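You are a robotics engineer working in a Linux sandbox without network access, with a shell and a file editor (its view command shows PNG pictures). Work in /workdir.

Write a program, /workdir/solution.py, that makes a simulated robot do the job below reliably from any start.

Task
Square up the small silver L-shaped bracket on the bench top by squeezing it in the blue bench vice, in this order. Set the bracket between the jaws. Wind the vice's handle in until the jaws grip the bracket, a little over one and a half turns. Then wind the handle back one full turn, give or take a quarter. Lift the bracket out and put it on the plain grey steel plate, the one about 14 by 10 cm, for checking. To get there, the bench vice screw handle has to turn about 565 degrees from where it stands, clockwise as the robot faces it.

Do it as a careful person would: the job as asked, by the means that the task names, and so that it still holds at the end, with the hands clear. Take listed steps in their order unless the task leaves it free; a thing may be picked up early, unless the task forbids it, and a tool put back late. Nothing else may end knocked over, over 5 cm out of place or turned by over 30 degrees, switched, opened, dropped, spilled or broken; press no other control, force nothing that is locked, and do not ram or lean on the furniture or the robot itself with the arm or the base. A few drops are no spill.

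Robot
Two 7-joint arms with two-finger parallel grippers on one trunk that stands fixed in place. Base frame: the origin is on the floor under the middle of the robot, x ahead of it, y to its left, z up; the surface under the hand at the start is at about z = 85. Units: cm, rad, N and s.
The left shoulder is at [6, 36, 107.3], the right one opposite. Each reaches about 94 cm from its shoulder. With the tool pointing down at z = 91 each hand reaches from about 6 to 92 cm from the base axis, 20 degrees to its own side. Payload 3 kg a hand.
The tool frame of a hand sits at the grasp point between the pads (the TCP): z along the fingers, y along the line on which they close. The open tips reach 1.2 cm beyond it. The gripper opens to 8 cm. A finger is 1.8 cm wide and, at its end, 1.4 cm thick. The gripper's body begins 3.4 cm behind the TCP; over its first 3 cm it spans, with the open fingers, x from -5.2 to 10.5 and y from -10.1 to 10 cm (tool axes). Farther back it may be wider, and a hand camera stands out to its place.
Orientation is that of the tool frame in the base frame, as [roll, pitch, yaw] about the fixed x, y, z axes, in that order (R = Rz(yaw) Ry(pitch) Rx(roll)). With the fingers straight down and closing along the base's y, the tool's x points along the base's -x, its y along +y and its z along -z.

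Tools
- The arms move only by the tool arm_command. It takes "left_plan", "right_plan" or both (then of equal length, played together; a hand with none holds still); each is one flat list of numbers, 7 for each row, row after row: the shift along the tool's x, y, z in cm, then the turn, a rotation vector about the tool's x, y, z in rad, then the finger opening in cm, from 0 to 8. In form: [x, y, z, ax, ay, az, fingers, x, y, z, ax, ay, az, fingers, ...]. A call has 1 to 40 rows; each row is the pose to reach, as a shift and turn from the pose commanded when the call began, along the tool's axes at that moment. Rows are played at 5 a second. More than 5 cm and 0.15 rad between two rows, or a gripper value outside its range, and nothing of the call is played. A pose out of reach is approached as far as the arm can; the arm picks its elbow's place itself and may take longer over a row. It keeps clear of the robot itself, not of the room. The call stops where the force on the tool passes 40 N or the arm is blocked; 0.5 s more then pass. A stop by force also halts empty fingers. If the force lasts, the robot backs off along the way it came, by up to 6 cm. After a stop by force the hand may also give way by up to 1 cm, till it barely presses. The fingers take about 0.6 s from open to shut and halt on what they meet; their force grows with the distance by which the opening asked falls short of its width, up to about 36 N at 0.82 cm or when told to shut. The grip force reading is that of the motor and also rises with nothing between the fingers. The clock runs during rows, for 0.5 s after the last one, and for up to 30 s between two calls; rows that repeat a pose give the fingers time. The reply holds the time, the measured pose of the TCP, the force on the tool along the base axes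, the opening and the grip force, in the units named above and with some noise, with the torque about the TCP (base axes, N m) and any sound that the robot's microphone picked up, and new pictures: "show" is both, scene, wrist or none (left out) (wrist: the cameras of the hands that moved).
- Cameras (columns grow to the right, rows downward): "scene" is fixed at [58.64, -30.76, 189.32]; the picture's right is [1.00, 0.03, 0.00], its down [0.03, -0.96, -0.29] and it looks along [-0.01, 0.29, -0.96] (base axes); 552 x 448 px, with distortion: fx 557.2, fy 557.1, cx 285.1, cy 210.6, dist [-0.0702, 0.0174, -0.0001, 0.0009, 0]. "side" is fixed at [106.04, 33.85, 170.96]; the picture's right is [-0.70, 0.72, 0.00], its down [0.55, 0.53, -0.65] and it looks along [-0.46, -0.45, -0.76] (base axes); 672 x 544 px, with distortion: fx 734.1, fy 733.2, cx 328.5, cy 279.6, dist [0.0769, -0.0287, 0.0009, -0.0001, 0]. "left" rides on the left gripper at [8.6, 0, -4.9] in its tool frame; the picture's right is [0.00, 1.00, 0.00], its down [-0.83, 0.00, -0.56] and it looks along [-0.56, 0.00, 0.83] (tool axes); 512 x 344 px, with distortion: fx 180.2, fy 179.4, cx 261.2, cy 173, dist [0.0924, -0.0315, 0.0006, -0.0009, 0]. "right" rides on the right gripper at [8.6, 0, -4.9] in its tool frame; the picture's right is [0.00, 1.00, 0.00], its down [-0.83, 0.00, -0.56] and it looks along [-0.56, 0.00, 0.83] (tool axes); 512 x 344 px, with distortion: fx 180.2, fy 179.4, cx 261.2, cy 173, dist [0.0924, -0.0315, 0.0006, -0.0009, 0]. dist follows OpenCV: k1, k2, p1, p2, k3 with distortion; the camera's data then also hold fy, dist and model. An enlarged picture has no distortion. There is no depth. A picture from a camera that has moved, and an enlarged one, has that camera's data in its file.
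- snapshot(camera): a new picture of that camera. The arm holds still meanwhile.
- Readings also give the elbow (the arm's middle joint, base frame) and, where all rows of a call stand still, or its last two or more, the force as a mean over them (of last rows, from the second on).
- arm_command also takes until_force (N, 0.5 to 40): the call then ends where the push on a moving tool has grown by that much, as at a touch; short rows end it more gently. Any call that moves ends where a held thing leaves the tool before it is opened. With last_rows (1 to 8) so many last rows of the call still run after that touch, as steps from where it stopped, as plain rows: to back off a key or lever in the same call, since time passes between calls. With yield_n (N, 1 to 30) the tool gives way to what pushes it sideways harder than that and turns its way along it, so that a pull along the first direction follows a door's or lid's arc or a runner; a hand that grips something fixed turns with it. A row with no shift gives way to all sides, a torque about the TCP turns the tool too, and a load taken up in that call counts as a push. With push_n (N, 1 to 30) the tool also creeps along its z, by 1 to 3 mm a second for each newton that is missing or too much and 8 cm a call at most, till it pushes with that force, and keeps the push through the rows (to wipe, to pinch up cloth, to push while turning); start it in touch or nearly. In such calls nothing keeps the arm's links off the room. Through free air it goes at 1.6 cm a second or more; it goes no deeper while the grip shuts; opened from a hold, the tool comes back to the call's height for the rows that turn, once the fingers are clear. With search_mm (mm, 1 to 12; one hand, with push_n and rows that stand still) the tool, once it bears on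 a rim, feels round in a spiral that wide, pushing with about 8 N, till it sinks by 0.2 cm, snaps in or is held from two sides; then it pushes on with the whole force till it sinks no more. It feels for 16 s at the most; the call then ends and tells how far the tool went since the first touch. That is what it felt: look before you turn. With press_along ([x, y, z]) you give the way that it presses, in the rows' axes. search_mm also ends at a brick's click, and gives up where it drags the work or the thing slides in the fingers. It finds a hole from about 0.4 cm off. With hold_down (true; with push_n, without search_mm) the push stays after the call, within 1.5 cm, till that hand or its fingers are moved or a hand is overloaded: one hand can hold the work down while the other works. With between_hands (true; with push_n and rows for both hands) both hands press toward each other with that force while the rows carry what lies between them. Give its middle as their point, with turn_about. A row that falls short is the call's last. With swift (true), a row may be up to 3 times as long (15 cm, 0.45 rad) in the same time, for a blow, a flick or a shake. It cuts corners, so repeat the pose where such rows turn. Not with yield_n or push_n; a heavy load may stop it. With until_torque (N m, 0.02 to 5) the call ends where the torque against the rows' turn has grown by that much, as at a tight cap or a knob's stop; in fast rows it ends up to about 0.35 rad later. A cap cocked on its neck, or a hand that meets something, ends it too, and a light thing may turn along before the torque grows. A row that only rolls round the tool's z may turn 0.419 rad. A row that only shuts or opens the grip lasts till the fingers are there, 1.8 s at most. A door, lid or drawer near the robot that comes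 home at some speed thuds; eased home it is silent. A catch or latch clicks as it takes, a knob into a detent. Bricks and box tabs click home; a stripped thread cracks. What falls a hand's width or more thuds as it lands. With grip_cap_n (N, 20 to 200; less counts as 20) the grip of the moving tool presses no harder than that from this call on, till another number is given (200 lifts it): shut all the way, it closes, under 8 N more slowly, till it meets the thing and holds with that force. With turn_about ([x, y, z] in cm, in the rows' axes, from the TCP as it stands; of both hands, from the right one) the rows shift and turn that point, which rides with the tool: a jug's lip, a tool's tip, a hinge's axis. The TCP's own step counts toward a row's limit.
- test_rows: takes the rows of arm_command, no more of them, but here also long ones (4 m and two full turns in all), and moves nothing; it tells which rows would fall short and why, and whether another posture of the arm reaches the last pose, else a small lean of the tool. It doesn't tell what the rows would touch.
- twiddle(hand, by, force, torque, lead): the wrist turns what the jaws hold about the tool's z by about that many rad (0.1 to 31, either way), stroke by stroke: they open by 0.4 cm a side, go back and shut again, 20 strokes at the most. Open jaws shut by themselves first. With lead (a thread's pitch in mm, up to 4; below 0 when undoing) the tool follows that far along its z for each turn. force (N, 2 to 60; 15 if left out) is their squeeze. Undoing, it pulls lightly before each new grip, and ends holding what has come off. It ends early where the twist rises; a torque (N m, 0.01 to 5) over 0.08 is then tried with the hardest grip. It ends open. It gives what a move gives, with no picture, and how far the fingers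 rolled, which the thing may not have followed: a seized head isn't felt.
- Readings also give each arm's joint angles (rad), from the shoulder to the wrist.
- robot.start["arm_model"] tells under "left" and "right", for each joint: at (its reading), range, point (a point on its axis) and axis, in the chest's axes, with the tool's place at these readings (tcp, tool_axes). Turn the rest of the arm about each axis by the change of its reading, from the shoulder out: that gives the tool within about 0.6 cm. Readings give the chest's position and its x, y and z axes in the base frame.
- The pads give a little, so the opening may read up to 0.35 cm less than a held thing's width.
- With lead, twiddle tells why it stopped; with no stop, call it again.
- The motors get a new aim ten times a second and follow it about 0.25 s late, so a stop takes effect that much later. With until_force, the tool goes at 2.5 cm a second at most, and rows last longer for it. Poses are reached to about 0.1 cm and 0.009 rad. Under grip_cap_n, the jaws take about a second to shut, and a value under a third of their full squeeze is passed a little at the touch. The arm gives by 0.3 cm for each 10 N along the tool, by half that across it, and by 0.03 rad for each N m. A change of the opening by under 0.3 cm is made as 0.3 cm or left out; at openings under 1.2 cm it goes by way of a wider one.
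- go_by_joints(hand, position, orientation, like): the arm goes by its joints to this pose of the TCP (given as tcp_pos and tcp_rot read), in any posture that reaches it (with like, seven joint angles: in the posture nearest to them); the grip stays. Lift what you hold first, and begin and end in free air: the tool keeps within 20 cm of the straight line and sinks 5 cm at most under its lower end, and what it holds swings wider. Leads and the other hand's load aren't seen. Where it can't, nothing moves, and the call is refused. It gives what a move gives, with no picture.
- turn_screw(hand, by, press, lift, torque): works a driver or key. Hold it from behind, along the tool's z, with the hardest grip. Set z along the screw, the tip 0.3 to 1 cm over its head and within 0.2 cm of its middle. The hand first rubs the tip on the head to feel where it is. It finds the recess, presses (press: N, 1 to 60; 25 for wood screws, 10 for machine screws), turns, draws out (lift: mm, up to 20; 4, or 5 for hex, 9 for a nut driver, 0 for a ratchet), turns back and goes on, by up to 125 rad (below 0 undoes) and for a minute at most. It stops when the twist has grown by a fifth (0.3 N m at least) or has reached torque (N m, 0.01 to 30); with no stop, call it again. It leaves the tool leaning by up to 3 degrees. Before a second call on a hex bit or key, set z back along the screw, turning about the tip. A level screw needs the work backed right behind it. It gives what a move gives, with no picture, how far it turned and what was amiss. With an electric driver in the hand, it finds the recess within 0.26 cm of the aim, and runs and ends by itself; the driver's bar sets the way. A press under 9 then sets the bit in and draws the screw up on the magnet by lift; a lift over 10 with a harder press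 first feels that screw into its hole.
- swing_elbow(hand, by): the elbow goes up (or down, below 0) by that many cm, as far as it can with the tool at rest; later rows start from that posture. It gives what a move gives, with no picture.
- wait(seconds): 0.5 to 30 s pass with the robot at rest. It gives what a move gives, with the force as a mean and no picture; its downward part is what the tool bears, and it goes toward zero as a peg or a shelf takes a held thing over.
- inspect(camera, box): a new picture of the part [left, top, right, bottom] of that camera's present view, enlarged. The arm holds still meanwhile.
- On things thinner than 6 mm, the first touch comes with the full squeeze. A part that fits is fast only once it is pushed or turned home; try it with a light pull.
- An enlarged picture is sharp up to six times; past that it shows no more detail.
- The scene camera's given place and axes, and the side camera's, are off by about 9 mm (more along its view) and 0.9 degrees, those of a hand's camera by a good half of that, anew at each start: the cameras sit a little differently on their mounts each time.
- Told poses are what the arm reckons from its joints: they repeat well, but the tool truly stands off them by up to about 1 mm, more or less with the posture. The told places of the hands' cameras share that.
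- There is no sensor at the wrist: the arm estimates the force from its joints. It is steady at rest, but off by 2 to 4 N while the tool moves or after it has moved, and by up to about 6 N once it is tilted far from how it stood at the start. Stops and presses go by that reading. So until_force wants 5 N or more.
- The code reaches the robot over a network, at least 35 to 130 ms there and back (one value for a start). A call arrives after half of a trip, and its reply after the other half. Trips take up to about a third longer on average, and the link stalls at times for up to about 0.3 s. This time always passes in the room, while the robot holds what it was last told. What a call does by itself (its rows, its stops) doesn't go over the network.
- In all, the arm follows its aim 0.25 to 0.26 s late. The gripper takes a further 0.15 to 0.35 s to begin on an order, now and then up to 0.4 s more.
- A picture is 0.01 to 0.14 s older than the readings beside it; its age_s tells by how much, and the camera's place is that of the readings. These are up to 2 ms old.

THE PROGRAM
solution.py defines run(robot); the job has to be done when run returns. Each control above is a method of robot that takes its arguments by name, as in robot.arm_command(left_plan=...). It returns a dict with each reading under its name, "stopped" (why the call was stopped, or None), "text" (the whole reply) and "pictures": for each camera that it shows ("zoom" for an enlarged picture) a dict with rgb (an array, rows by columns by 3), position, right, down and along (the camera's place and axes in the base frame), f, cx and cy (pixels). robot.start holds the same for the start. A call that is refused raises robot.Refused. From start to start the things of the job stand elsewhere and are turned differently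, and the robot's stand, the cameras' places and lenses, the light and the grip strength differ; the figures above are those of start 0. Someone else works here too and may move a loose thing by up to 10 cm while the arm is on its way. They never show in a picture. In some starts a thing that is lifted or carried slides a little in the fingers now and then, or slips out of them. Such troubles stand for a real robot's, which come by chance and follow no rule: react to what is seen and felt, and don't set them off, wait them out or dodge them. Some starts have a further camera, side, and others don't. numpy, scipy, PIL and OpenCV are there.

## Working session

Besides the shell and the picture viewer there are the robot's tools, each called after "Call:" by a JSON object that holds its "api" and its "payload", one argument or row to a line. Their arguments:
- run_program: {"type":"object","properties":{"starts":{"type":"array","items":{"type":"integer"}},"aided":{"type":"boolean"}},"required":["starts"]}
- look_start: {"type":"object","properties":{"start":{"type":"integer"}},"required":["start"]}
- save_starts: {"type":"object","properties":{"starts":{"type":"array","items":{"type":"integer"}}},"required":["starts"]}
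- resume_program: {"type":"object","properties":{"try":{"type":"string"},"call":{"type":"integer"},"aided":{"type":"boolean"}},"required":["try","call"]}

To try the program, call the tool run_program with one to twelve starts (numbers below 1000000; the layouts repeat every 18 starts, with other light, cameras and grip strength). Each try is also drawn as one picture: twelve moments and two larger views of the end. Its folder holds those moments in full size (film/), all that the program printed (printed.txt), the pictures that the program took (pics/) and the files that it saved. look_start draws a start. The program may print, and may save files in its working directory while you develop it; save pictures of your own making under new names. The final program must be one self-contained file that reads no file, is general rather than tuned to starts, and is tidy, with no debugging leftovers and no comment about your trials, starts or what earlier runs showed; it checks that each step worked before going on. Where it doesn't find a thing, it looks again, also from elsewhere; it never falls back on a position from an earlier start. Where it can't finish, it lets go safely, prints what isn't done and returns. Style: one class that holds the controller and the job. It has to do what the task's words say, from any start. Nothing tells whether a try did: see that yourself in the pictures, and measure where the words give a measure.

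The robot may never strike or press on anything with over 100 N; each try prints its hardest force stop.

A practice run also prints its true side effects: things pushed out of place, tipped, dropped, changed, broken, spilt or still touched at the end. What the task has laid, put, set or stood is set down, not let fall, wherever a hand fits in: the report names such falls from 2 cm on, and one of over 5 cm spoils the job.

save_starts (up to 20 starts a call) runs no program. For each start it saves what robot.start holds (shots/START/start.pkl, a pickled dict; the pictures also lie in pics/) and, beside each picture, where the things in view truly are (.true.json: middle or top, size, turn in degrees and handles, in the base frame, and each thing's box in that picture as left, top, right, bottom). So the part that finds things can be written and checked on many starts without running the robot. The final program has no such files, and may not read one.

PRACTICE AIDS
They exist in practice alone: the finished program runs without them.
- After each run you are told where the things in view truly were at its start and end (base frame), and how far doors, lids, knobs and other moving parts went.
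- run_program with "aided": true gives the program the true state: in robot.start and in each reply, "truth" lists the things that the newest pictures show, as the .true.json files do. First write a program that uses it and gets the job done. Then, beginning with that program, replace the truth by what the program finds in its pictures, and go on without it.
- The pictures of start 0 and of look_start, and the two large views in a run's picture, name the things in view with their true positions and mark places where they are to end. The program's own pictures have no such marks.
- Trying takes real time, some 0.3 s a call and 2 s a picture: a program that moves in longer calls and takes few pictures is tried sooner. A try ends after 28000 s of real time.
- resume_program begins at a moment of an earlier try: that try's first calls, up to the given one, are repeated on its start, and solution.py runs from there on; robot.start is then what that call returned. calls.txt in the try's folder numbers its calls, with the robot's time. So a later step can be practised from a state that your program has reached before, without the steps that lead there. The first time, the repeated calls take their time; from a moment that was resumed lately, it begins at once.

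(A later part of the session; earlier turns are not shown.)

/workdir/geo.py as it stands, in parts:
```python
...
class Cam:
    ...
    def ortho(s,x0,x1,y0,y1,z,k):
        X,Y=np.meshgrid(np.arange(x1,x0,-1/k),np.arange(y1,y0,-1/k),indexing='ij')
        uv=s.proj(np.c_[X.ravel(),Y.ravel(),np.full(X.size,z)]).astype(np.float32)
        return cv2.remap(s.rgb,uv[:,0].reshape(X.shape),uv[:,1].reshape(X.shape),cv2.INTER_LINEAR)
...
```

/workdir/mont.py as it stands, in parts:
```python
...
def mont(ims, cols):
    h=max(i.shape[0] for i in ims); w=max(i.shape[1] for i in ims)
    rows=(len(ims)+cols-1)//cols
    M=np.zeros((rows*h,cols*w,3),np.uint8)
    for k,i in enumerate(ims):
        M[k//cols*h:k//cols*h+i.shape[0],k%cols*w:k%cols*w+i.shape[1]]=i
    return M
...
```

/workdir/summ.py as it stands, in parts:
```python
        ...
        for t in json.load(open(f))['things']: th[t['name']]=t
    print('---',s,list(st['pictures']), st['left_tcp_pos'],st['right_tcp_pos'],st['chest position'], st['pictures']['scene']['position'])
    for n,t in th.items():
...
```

View /workdir/v/a.png

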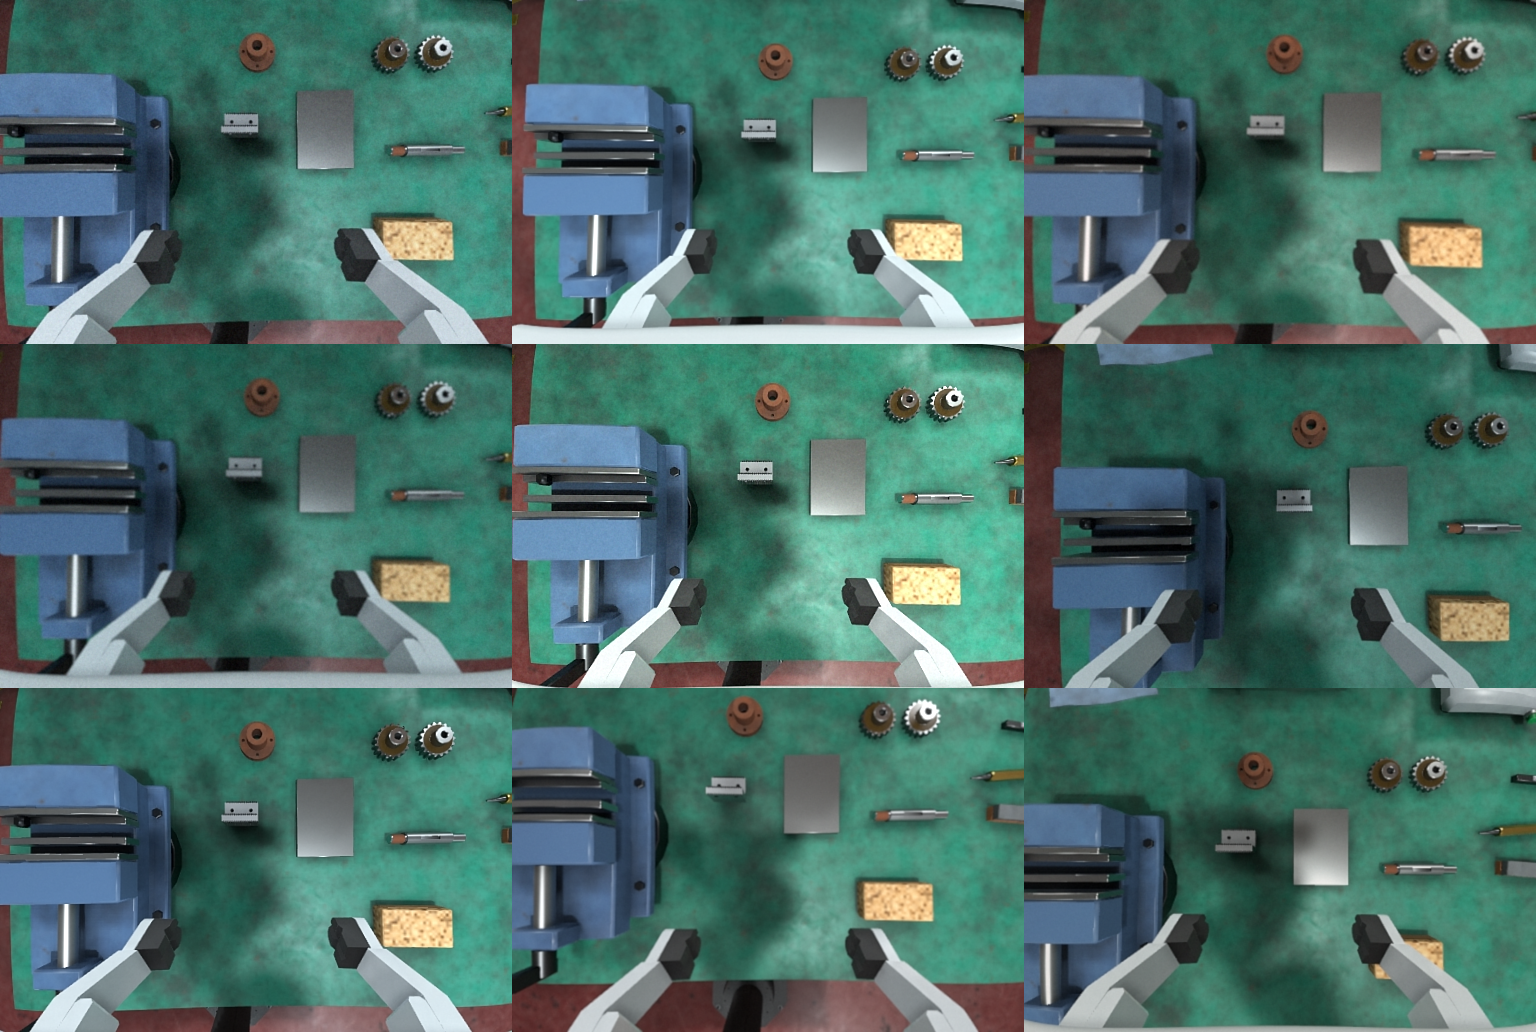

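View /workdir/v/b.png

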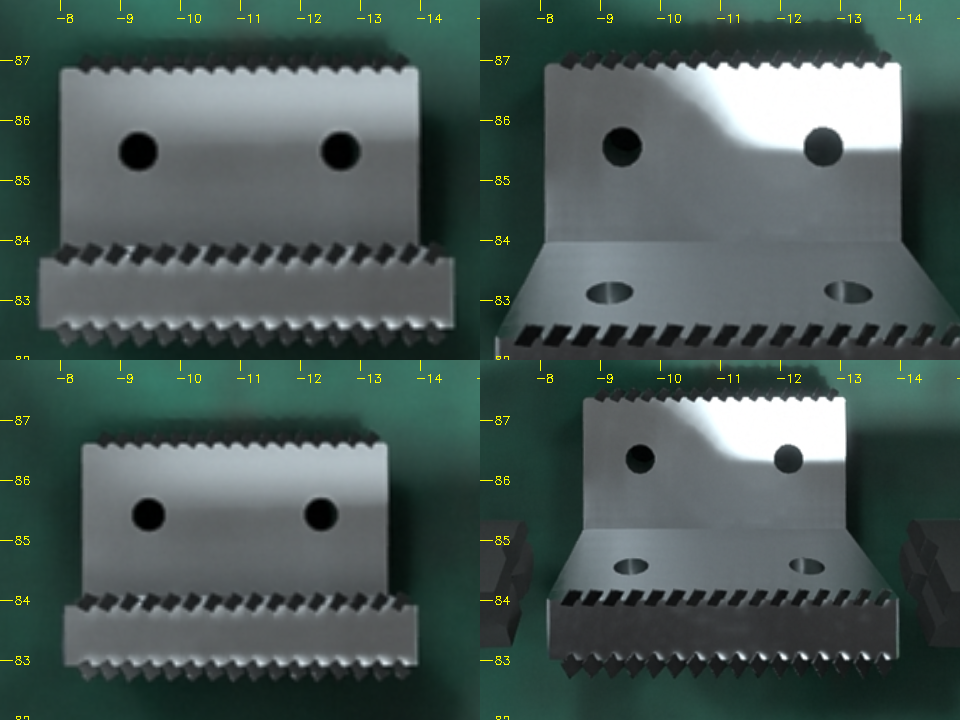

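```bash
cd /workdir; ls -la; cat base.py; cat geo.py; cat solution.py | tail -120
```

```text
total 76
drwxr-xr-x  7 agent agent 4096 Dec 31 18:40 .
drwxr-xr-x 22 root  root  4096 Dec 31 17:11 ..
-rw-r--r--  1 agent agent 1974 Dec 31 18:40 D6.pkl
-rw-r--r--  1 agent agent 3198 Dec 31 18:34 base.py
-rw-r--r--  1 agent agent  176 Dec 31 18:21 dl.npy
-rw-r--r--  1 agent agent 3467 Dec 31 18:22 geo.py
-rw-r--r--  1 agent agent  844 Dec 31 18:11 mont.py
drwxr-xr-x  2 agent agent 4096 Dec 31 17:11 pics
drwxr-xr-x 20 agent agent 4096 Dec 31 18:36 runs
drwxr-xr-x 20 agent agent 4096 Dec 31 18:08 shots
-rw-r--r--  1 agent agent 5688 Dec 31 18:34 solution.py
drwxr-xr-x  3 agent agent 4096 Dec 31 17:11 start0
-rw-r--r--  1 agent agent  664 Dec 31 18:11 summ.py
-rw-r--r--  1 agent agent  887 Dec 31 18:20 t1.py
-rw-r--r--  1 agent agent 1884 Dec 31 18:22 t2.py
-rw-r--r--  1 agent agent 1142 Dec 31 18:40 t3.py
drwxr-xr-x  2 agent agent 4096 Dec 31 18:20 v
-rw-r--r--  1 agent agent  318 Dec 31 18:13 vw.py
import numpy as np, cv2, pickle
from scipy.spatial.transform import Rotation as Rot
def rpy(r): return Rot.from_euler('xyz', r).as_matrix()
def Rz(a): return Rot.from_rotvec([0,0,a]).as_matrix()
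def Ry(a): return Rot.from_rotvec([0,a,0]).as_matrix()
def Rx(a): return Rot.from_rotvec([a,0,0]).as_matrix()
DOWN=np.diag([-1.,1,-1]); FAR=np.diag([1.,-1,-1])
def lean(pitch,yaw=0.): return Rz(np.radians(yaw))@Ry(-np.radians(pitch))@FAR
class B:
    def __init__(s, robot):
        s.r=robot; s.last=robot.start; s.g={h:s.last[h+'_finger_gap'] for h in('left','right')}; s.n=0; s.saved={}
        s.cmd={h:s.pose(h) for h in ('left','right')}
    def pose(s,h): return np.array(s.last[h+'_tcp_pos']), rpy(s.last[h+'_tcp_rot'])
    def rows(s,h,poses,step=4.,turn=.13):
        p0,R0=s.cmd[h]; p,R=p0,R0; out=[]
        for q,Q,g in poses:
            q=np.array(q,float)
            rv=Rot.from_matrix(R.T@Q).as_rotvec()
            n=max(1,int(np.ceil(max(np.linalg.norm(q-p)/step,np.linalg.norm(rv)/turn))))
            for k in range(1,n+1):
                pk=p+(q-p)*k/n; Rk=R@Rot.from_rotvec(rv*k/n).as_matrix()
                out.append(list(R0.T@(pk-p0))+list(Rot.from_matrix(R0.T@Rk).as_rotvec())+[g])
            p,R=q,Q
        return out
    def path(s,h,poses,step=4.,turn=.13,**kw):
        s.cmd[h]=s.pose(h); rows=s.rows(h,poses,step,turn); s.g[h]=poses[-1][2]
        s.last=s.r.arm_command(**{h+'_plan':[float(v) for r in rows for v in r]},**kw)
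        s.cmd[h]=(np.array(poses[-1][0],float),poses[-1][1])
        s.show(h)
        if not s.last['stopped'] and np.linalg.norm(s.cmd[h][0]-s.pose(h)[0])>1: print(s.last['text']); raise RuntimeError('short')
        if s.last['stopped']: s.cmd[h]=s.pose(h)
        return s.last
    def go(s,h,p=None,R=None,g=None,hold=0,**kw):
        if p is None: p=s.cmd[h][0]
        if R is None: R=s.cmd[h][1]
        if g is None: g=s.g[h]
        return s.path(h,[(p,R,g)]*(1+hold),**kw)
    def show(s,h):
        l=s.last; p,R=s.pose(h)
        print(h[0],l['time_s'],l[h+'_tcp_pos'],'e',(p-s.cmd[h][0]).round(2),Rot.from_matrix(R@s.cmd[h][1].T).as_rotvec().round(3),'F',l[h+'_ft_force'],'T',l[h+'_wrist_torque'],'gap',l[h+'_finger_gap'],l[h+'_gripper_force'],np.round(l[h+'_joint angles'],1),l['stopped'] or '', [(k,l[k]) for k in l if 'sound' in k or 'heard' in k] or '')
    def keep(s,name,pic,h):
        if h in s.cmd: pic['tool']=s.pose(h); pic['gap']=s.last[h+'_finger_gap']
        s.saved[name]=pic
        pickle.dump(s.saved,open('saved.pkl','wb'))
    def snap(s,cam,name):
        r=s.r.snapshot(camera=cam); s.rep=r; s.keep(name,r['pictures'][cam],cam); return r['pictures'][cam]
    def zoom(s,cam,box,name):
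        r=s.r.inspect(camera=cam,box=[int(v) for v in box]); s.rep=r; s.keep(name,r['pictures']['zoom'],cam); return r['pictures']['zoom']
    def truth(s,cam='side',show=('bracket','handle','jaw')):
        r=s.r.snapshot(camera=cam); t=r['truth']
        for x in (t if isinstance(t,list) else t['things']):
            if any(k in x['name'] for k in show): print('   T',{k:v for k,v in x.items() if k in('name','centre','yaw','tilt','now')})

    def tr(s):
        return {t['name']:t for t in s.rep['truth']}
import numpy as np, cv2, pickle
from scipy.spatial.transform import Rotation as Rot
from scipy.optimize import least_squares
class Cam:
    def __init__(s,p,d=None):
        s.rgb=p['rgb']; s.R0=np.stack([p['right'],p['down'],p['along']],1); s.R0=Rot.from_matrix(s.R0).as_matrix(); s.p0=np.array(p['position'],float)
        s.f=p['f']; s.fy=p.get('fy',p['f']); s.c=np.array([p['cx'],p['cy']]); s.dist=np.array(p.get('dist',np.zeros(5)),float)
        s.K=np.array([[s.f,0,s.c[0]],[0,s.fy,s.c[1]],[0,0,1]]); s.set(np.zeros(6) if d is None else d)
    def set(s,d):
        s.R=s.R0@Rot.from_rotvec(d[3:]).as_matrix(); s.p=s.p0+s.R0@d[:3]
    def proj(s,P):
        q=(np.atleast_2d(P)-s.p)@s.R; x=q[:,0]/q[:,2]; y=q[:,1]/q[:,2]
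        k1,k2,p1,p2,k3=s.dist; r=x*x+y*y; k=1+r*(k1+r*(k2+r*k3))
        return np.stack([s.f*(x*k+2*p1*x*y+p2*(r+2*x*x))+s.c[0], s.fy*(y*k+p1*(r+2*y*y)+2*p2*x*y)+s.c[1]],1)
    def norm(s,uv):
        return cv2.undistortPointsIter(np.array(uv,float).reshape(-1,1,2),s.K,s.dist,None,None,(3,50,1e-9)).reshape(-1,2)
    def rays(s,uv):
        n=s.norm(uv); return np.c_[n,np.ones(len(n))]@s.R.T
    def onz(s,uv,z):
        r=s.rays(uv); return s.p+r*((z-s.p[2])/r[:,2])[:,None]
    def ortho(s,x0,x1,y0,y1,z,k):
        X,Y=np.meshgrid(np.arange(x1,x0,-1/k),np.arange(y1,y0,-1/k),indexing='ij')
        uv=s.proj(np.c_[X.ravel(),Y.ravel(),np.full(X.size,z)]).astype(np.float32)
        return cv2.remap(s.rgb,uv[:,0].reshape(X.shape),uv[:,1].reshape(X.shape),cv2.INTER_LINEAR)
def tri(cams,uvs):
    A=np.zeros((3,3)); b=np.zeros(3)
    for c,u in zip(cams,uvs):
        r=c.rays([u])[0]; r/=np.linalg.norm(r); M=np.eye(3)-np.outer(r,r); A+=M; b+=M@c.p
    return np.linalg.solve(A,b)
def handeye(pics,verbose=True):
    cams=[Cam(p) for p in pics]; sift=cv2.SIFT_create(contrastThreshold=0.008)
    F=[]
    for c in cams:
        k,d=sift.detectAndCompute(cv2.cvtColor(c.rgb,cv2.COLOR_RGB2GRAY),None)
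        uv=np.array([q.pt for q in k])-0.25; F.append((np.c_[c.norm(uv),np.ones(len(uv))],d,np.array([q.size for q in k])))
    M=[]
    for i in range(len(cams)):
        for j in range(i):
            if np.linalg.norm(cams[i].p-cams[j].p)<2: continue
            ms=[m for m,n in cv2.BFMatcher().knnMatch(F[i][1],F[j][1],k=2) if m.distance<.7*n.distance]
            if len(ms)>5: M.append((i,j,F[i][0][[m.queryIdx for m in ms]],F[j][0][[m.trainIdx for m in ms]]))
    def res(d):
        for c in cams:c.set(d)
        out=[]
        for i,j,a,b in M:
            ra=a@cams[i].R.T; rb=b@cams[j].R.T; ra/=np.linalg.norm(ra,axis=1)[:,None]; rb/=np.linalg.norm(rb,axis=1)[:,None]
            t=cams[j].p-cams[i].p; na=np.cross(t,ra); nb=np.cross(t,rb)
            out.append((na*rb).sum(1)/np.sqrt((na**2).sum(1)+(nb**2).sum(1))*300)
        return np.concatenate(out)
    d=np.zeros(6)
    for fs in (5,2,.7,.4):
        r=least_squares(res,d,loss='cauchy',f_scale=fs,x_scale=[.5]*3+[.01]*3); d=r.x
    if verbose: print('handeye',d[:3].round(3),np.degrees(d[3:]).round(3),len(r.fun),(abs(r.fun)<.5).sum(),np.median(abs(r.fun)))
    return d
def grid(im,x0,x1,y0,y1,k,st=1):
    im=im.copy()
    for x in np.arange(np.ceil(x0),x1,st):
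        v=int(round((x1-x)*k)); cv2.line(im,(0,v),(12,v),(255,255,0)); cv2.putText(im,'%d'%x,(14,v+4),0,.4,(255,255,0))
    for y in np.arange(np.ceil(y0),y1,st):
        u=int(round((y1-y)*k)); cv2.line(im,(u,0),(u,10),(255,255,0)); cv2.putText(im,'%d'%y,(u-5,22),0,.4,(255,255,0))
    return im
import numpy as np, cv2, pickle
from scipy.spatial.transform import Rotation as Rot
def rpy(r): return Rot.from_euler('xyz', r).as_matrix()
def Rz(a): return Rot.from_rotvec([0,0,a]).as_matrix()
def Ry(a): return Rot.from_rotvec([0,a,0]).as_matrix()
def Rx(a): return Rot.from_rotvec([a,0,0]).as_matrix()
DOWN=np.diag([-1.,1,-1]); FAR=np.diag([1.,-1,-1])
def lean(pitch,yaw=0.): return Rz(np.radians(yaw))@Ry(-np.radians(pitch))@FAR
class B:
    def __init__(s, robot):
        s.r=robot; s.last=robot.start; s.g={h:s.last[h+'_finger_gap'] for h in('left','right')}; s.n=0; s.saved={}
        s.cmd={h:s.pose(h) for h in ('left','right')}
    def pose(s,h): return np.array(s.last[h+'_tcp_pos']), rpy(s.last[h+'_tcp_rot'])
    def rows(s,h,poses,step=4.,turn=.13):
        p0,R0=s.cmd[h]; p,R=p0,R0; out=[]
        for q,Q,g in poses:
            q=np.array(q,float)
            rv=Rot.from_matrix(R.T@Q).as_rotvec()
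            n=max(1,int(np.ceil(max(np.linalg.norm(q-p)/step,np.linalg.norm(rv)/turn))))
            for k in range(1,n+1):
                pk=p+(q-p)*k/n; Rk=R@Rot.from_rotvec(rv*k/n).as_matrix()
                out.append(list(R0.T@(pk-p0))+list(Rot.from_matrix(R0.T@Rk).as_rotvec())+[g])
            p,R=q,Q
        return out
    def path(s,h,poses,step=4.,turn=.13,**kw):
        s.cmd[h]=s.pose(h); rows=s.rows(h,poses,step,turn); s.g[h]=poses[-1][2]
        s.last=s.r.arm_command(**{h+'_plan':[float(v) for r in rows for v in r]},**kw)
        s.cmd[h]=(np.array(poses[-1][0],float),poses[-1][1])
        s.show(h)
        if not s.last['stopped'] and np.linalg.norm(s.cmd[h][0]-s.pose(h)[0])>1: print(s.last['text']); raise RuntimeError('short')
        if s.last['stopped']: s.cmd[h]=s.pose(h)
        return s.last
    def go(s,h,p=None,R=None,g=None,hold=0,**kw):
        if p is None: p=s.cmd[h][0]
        if R is None: R=s.cmd[h][1]
        if g is None: g=s.g[h]
        return s.path(h,[(p,R,g)]*(1+hold),**kw)
    def show(s,h):
        l=s.last; p,R=s.pose(h)
        print(h[0],l['time_s'],l[h+'_tcp_pos'],'e',(p-s.cmd[h][0]).round(2),Rot.from_matrix(R@s.cmd[h][1].T).as_rotvec().round(3),'F',l[h+'_ft_force'],'T',l[h+'_wrist_torque'],'gap',l[h+'_finger_gap'],l[h+'_gripper_force'],np.round(l[h+'_joint angles'],1),l['stopped'] or '', [(k,l[k]) for k in l if 'sound' in k or 'heard' in k] or '')
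    def keep(s,name,pic,h):
        if h in s.cmd: pic['tool']=s.pose(h); pic['gap']=s.last[h+'_finger_gap']
        s.saved[name]=pic
        pickle.dump(s.saved,open('saved.pkl','wb'))
    def snap(s,cam,name):
        r=s.r.snapshot(camera=cam); s.rep=r; s.keep(name,r['pictures'][cam],cam); return r['pictures'][cam]
    def zoom(s,cam,box,name):
        r=s.r.inspect(camera=cam,box=[int(v) for v in box]); s.rep=r; s.keep(name,r['pictures']['zoom'],cam); return r['pictures']['zoom']
    def truth(s,cam='side',show=('bracket','handle','jaw')):
        r=s.r.snapshot(camera=cam); t=r['truth']
        for x in (t if isinstance(t,list) else t['things']):
            if any(k in x['name'] for k in show): print('   T',{k:v for k,v in x.items() if k in('name','centre','yaw','tilt','now')})

    def tr(s):
        return {t['name']:t for t in s.rep['truth']}
def run(robot):
    b=B(robot); T={t['name']:t for t in robot.start['truth']}
    o=np.array(T['bench vice']['top'])-[79.7,10,95.3]
    def snap(h,n):
        p=b.snap(h,n); p['truth']=b.rep['truth']; return b.tr()
    def zoom(h,box,n):
        p=b.zoom(h,box,n); p['truth']=b.rep['truth']; b.keep(n,p,h); return b.tr()
    b.go('right',[55,-30,116])
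    for h,s in (('left',1),('right',-1)):
        for k,(x,y,z,yaw,p) in enumerate([(62,22,112,110,0),(66,14,110,55,20),(70,14,110,0,0),(72,14,110,0,35),(68,22,112,-35,25)]):
            b.go(h,[x,s*y,z],lean(p,s*yaw),hold=2); snap(h,h[0]+'c%d'%k)
        if h=='left':
            b.go(h,o+[73,10,107],lean(30),hold=2); zoom(h,[128,60,384,232],'lv0')
            b.go(h,o+[73,10,107],lean(5),hold=2); zoom(h,[110,20,410,222],'lv1')
            b.go(h,[55,36,116],lean(10))
    if o[0]>1: return
    h='right'; R=lean(30)
    def br(t):
        t=t.get('rough bracket')
        if t: print('   T',t['centre'],t['yaw'],t['tilt'],'rel',(np.array(t['centre'])-b.pose(h)[0]).round(2))
        return t
    t=br(snap(h,'x'))
    for k in range(3):
        c=np.array(t['centre']); yaw=t['yaw']-90; R=lean(30,yaw); g=c+Rz(np.radians(yaw))@[-1.5,0,.8]
        b.go(h,g+[-3.5,0,9],R,hold=2); t=br(zoom(h,[150,90,370,238],'pre%d'%k))
        if np.linalg.norm(t['centre']-c)<.3: break
    b.go(h,g+[-1,0,4],step=2)
    b.go(h,g,step=1.5,until_force=10); t=br(zoom(h,[156,140,366,310],'at'))
    if np.linalg.norm(t['centre']-c)>.3: return
    b.go(h,g=0,hold=2); br(zoom(h,[156,140,366,310],'grip'))
    R=lean(30)
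    def carry(pts,name):
        for k,(p,st) in enumerate(pts):
            r=b.go(h,p,R,step=st); br(zoom(h,[130,90,390,310],name+str(k)))
            if r['stopped']: print(r['text']); br(snap(h,'lost')); return False
        return True
    if not carry(((g+[0,0,3],1.),(o+[78.2,-10,101],1.5),(o+[78.2,9.85,101],1.5)),'in'): return
    b.go(h,o+[78.2,9.85,97.5],step=.3,until_force=6); g=b.pose(h)[0]
    b.go(h,g=8,hold=2); br(zoom(h,[130,90,390,310],'seat'))
    b.go(h,o+[75,9.85,105],hold=2); br(zoom(h,[128,60,384,232],'seat2'))
    b.go(h,g+[0,0,3]);b.go(h,g,until_force=10); b.go(h,g=0,hold=2)
    if not carry(((g+[0,0,3],1.),(o+[78.2,-11,101],1.5),(o+[80,-26,95],1.5)),'out'): return
    pl=np.array(b.tr()['bright steel plate']['centre']); print(pl)
    b.go(h,pl+[-1.5,0,5],step=1.5); b.go(h,pl+[-1.5,0,2],step=.3,until_force=6); b.go(h,g=8,hold=2)
    b.go(h,pl+[-5,0,12],hold=2); br(zoom(h,[130,70,390,245],'end'))
```

```bash
cd /workdir; ls runs; ls runs/006_start0 runs/006_start0/pics | head -80; cat vw.py; cat mont.py; nproc; free -g
```

```text
002_start0
003_start0
004_start0
005_start0
005_start2
005_start5
006_start0
006_start1
006_start10
006_start11
006_start2
006_start3
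006_start4
006_start5
006_start6
006_start7
006_start8
006_start9
runs/006_start0:
calls.txt
film
film.png
pics
printed.txt
saved.pkl
solution.py

runs/006_start0/pics:
000_left.json
000_left.png
000_right.json
000_right.png
000_scene.json
000_scene.png
000_side.json
000_side.png
003_left.json
003_left.png
006_left.json
006_left.png
008_left.json
008_left.png
010_left.json
010_left.png
013_left.json
013_left.png
015_zoom.json
015_zoom.png
017_zoom.json
017_zoom.png
021_right.json
021_right.png
024_right.json
024_right.png
026_right.json
026_right.png
028_right.json
028_right.png
031_right.json
031_right.png
032_right.json
032_right.png
034_zoom.json
034_zoom.png
038_zoom.json
038_zoom.png
040_zoom.json
040_zoom.png
042_zoom.json
042_zoom.png
045_zoom.json
045_zoom.png
046_right.json
046_right.png
import pickle,sys,cv2,numpy as np
from mont import mont
d=pickle.load(open(sys.argv[1],'rb'))
names=sys.argv[4:] or list(d)
ims=[]
for n in names:
    im=np.ascontiguousarray(d[n]['rgb']).copy(); cv2.putText(im,n,(4,14),0,.5,(255,255,0),1); ims.append(im)
cv2.imwrite(sys.argv[2],mont(ims,int(sys.argv[3]))[...,::-1])
import pickle, numpy as np, cv2
def mont(ims, cols):
    h=max(i.shape[0] for i in ims); w=max(i.shape[1] for i in ims)
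    rows=(len(ims)+cols-1)//cols
    M=np.zeros((rows*h,cols*w,3),np.uint8)
    for k,i in enumerate(ims):
        M[k//cols*h:k//cols*h+i.shape[0],k%cols*w:k%cols*w+i.shape[1]]=i
    return M
if __name__=='__main__':
    for cam in ['scene']:
        ims=[pickle.load(open(f'shots/{s}/start.pkl','rb'))['pictures'][cam]['rgb'] for s in range(18)]
        print([i.shape for i in ims])
        cv2.imwrite(f'v/{cam}_a.png',mont(ims[:9],3)[...,::-1])
        cv2.imwrite(f'v/{cam}_b.png',mont(ims[9:],3)[...,::-1])
    st=pickle.load(open('shots/0/start.pkl','rb'))
    im=st['pictures']['side']['rgb'][280:544,150:530]
    cv2.imwrite('v/side0.png',cv2.resize(im,None,fx=3.5,fy=3.5,interpolation=cv2.INTER_CUBIC)[...,::-1])
2
               total        used        free      shared  buff/cache   available
Mem:               3           0           3           0           0           3
Swap:              0           0           0
```

```bash
cd /workdir; python3 vw.py runs/006_start0/saved.pkl v/a.png 3 lc0 lc1 lc2 lc3 lc4 lv0 rc0 rc1 rc2 rc3 rc4 lv1; python3 -c "
import pickle
d=pickle.load(open('runs/006_start0/saved.pkl','rb')); print(list(d)); 
for t in d['rc3']['truth']: print(t)
"
```

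```text
['lc0', 'lc1', 'lc2', 'lc3', 'lc4', 'lv0', 'lv1', 'rc0', 'rc1', 'rc2', 'rc3', 'rc4', 'x', 'pre0', 'at', 'grip', 'in0', 'in1', 'lost']
{'name': 'rough bracket', 'centre': [85.0, -11.0, 87.0], 'size': [6.0, 4.0, 4.0], 'yaw': 90.0, 'tilt': 0, 'foot_top_z': [85.0, 89.0]}
{'name': 'bench vice', 'top': [79.7, 10.0, 95.3], 'size': [6.8, 4.6], 'yaw': -90.0}
{'name': 'bench vice screw handle', 'centre': [56.9, 10.0, 97.3], 'handles': [[52.8, 10.0, 100.0]], 'moves': 'turns', 'axis': [1.0, 0.0, 0.0], 'pivot': [61.0, 10.0, 94.5], 'now': -0.0, 'shut_open': [0.0, 360.0]}
{'name': 'bright steel plate', 'centre': [84.0, -26.0, 85.6], 'size': [14.0, 10.0, 1.2], 'yaw': -180.0, 'tilt': 0, 'foot_top_z': [85.0, 86.2]}
{'name': 'bench vice jaw', 'centre': [74.4, 10.0, 94.7], 'moves': 'slides', 'axis': [1.0, 0.0, 0.0], 'now': -0.0, 'shut_open': [1.1, -5.0]}
{'name': 'rusty flange', 'centre': [98.0, -14.0, 86.2], 'size': [6.4, 6.4, 2.4], 'yaw': 90.0, 'tilt': 0, 'foot_top_z': [85.0, 87.4]}
{'name': 'sanding block', 'centre': [65.0, -40.0, 86.5], 'size': [11.0, 6.2, 3.0], 'yaw': 90.0, 'tilt': 0, 'foot_top_z': [85.0, 88.0]}
{'name': 'rusty shaft', 'centre': [80.0, -43.0, 86.1], 'size': [12.0, 2.1, 2.1], 'yaw': 90.0, 'tilt': 0, 'foot_top_z': [85.0, 87.1]}
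{'name': 'oily gear', 'centre': [97.0, -37.5, 86.2], 'size': [6.0, 6.0, 2.4], 'yaw': 99.0, 'tilt': 0, 'foot_top_z': [85.0, 87.4]}
{'name': 'ultrasonic bath timer dial', 'centre': [111.1, -11.0, 90.5], 'handles': [[110.4, -11.0, 90.5]], 'moves': 'turns', 'axis': [1.0, 0.0, 0.0], 'pivot': [112.5, -11.0, 90.5], 'now': 0.0, 'shut_open': [0.0, 60.0]}
```

View /workdir/v/a.png

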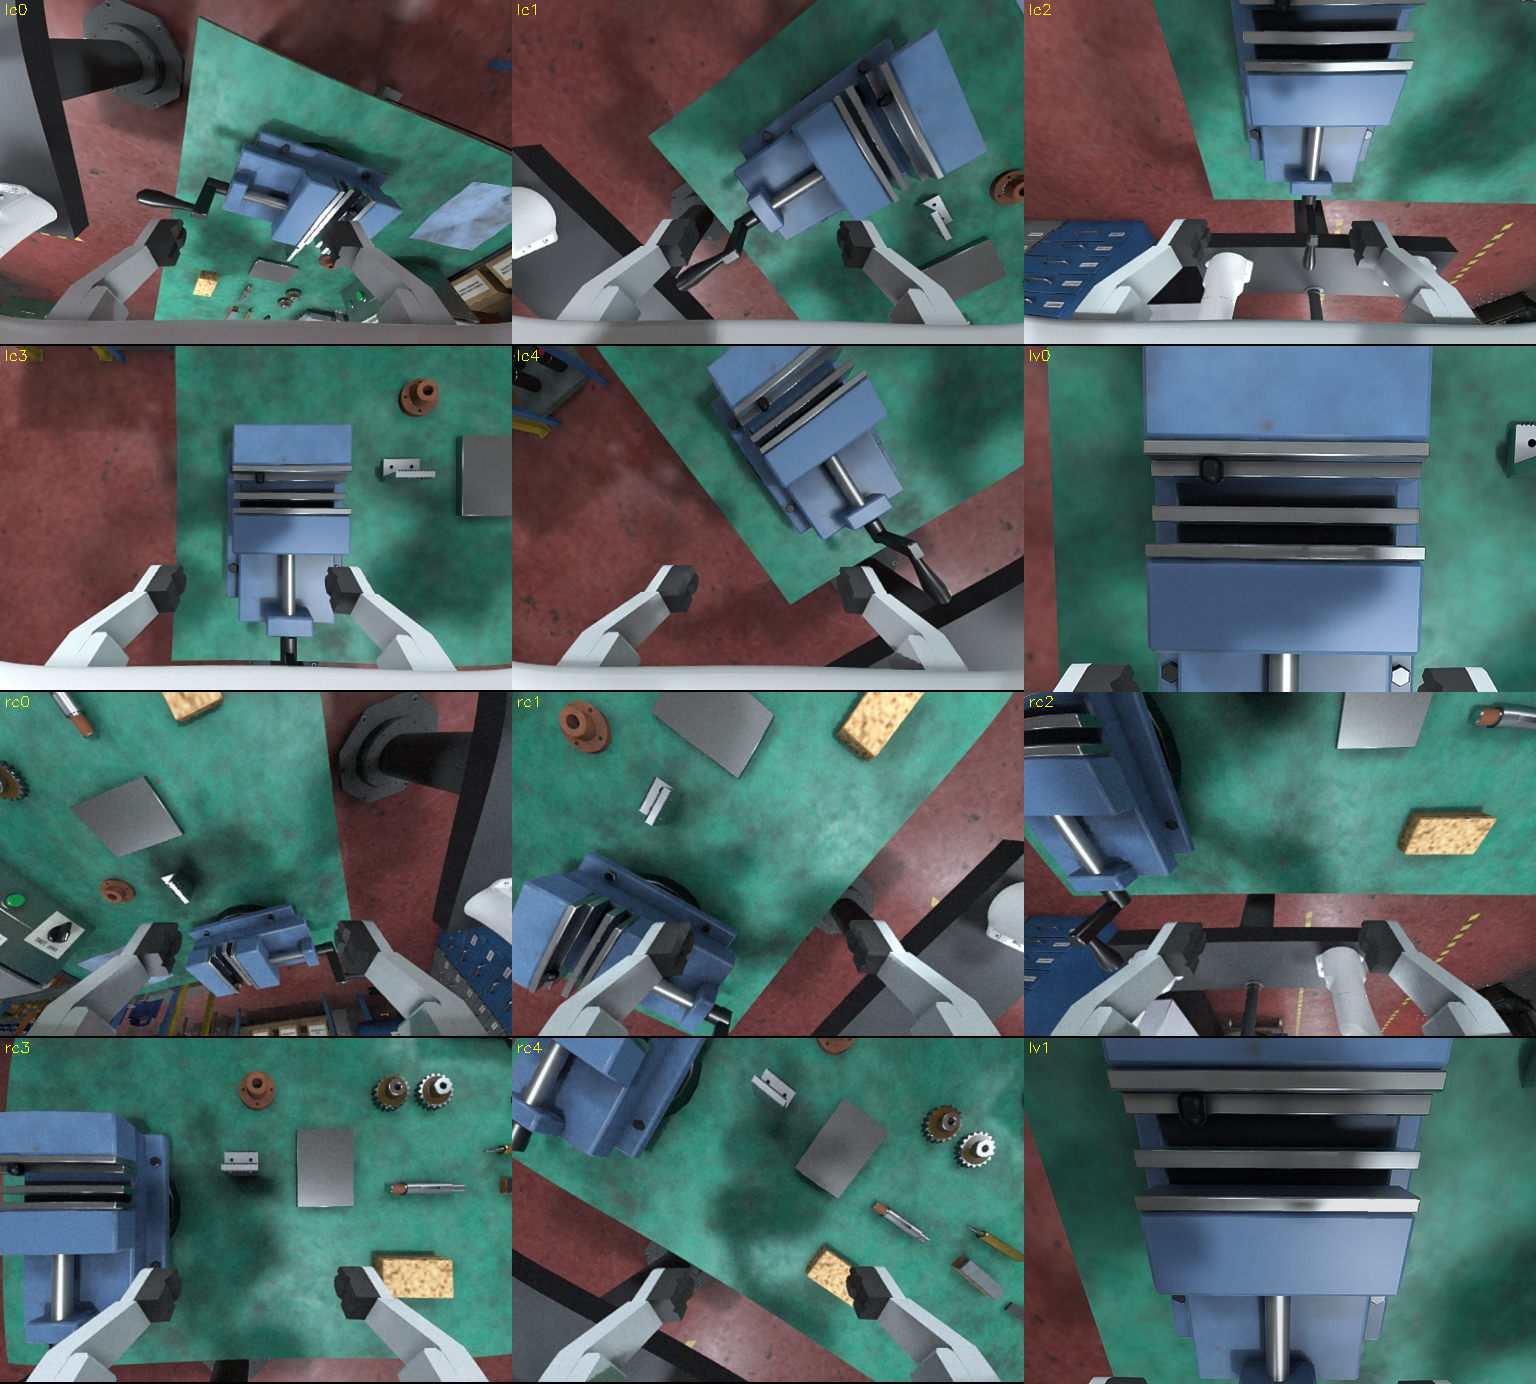

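View /workdir/start0/pics/000_side.png

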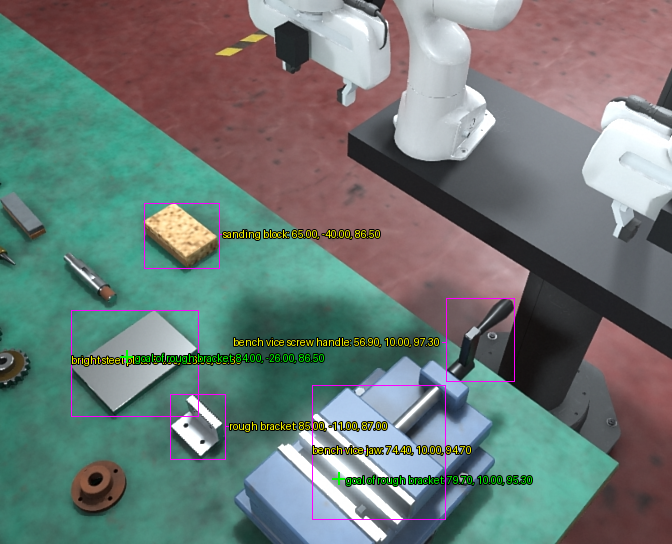

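```bash
cd /workdir; cat > t4.py <<'E'
import pickle,numpy as np,cv2,time
from geo import *
from mont import mont
d=pickle.load(open('runs/006_start0/saved.pkl','rb'))
ims=[]
for n in ['rc0','rc1','rc2','rc3','rc4','lc1']:
    c=Cam(d[n]); o=c.ortho(45,110,-45,30,85,7)
    g=cv2.cvtColor(o,cv2.COLOR_RGB2GRAY).astype(np.float32); g=np.log(g+10)
    h=cv2.GaussianBlur(g,(0,0),1.2)-cv2.GaussianBlur(g,(0,0),5)
    ims.append(np.repeat(np.clip(128+h*1500,0,255).astype(np.uint8)[...,None],3,2))
cv2.imwrite('v/a.png',mont(ims,3)[...,::-1])
ims=[]
for s in (0,3,5,7,8,12):
    st=pickle.load(open(f'shots/{s}/start.pkl','rb'))
    ims+= [st['pictures']['left']['rgb'],st['pictures']['right']['rgb']]
    print(s,st['left_tcp_pos'],st['right_tcp_pos'],st['left_tcp_rot'],st['pictures']['left']['f'])
cv2.imwrite('v/b.png',mont(ims,4)[...,::-1])
E
python3 t4.py
```

```text
0 [52.55, 24.55, 122.01] [52.16, -21.34, 118.45] [-3.141, 0.0, 3.141] 180.2
3 [62.01, 30.12, 115.13] [62.0, -18.04, 113.74] [-3.142, 0.0, -3.14] 180.2
5 [57.08, 19.69, 120.97] [62.6, -25.78, 115.13] [-3.141, 0.0, 3.141] 180.2
7 [47.89, 30.11, 123.72] [64.33, -20.12, 118.7] [-3.141, 0.0, -3.142] 180.2
8 [44.25, 33.2, 116.21] [63.0, -10.98, 121.18] [3.141, 0.0, 3.141] 180.2
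12 [51.99, 30.13, 115.59] [59.74, -15.08, 116.95] [3.142, 0.0, 3.142] 180.2
```

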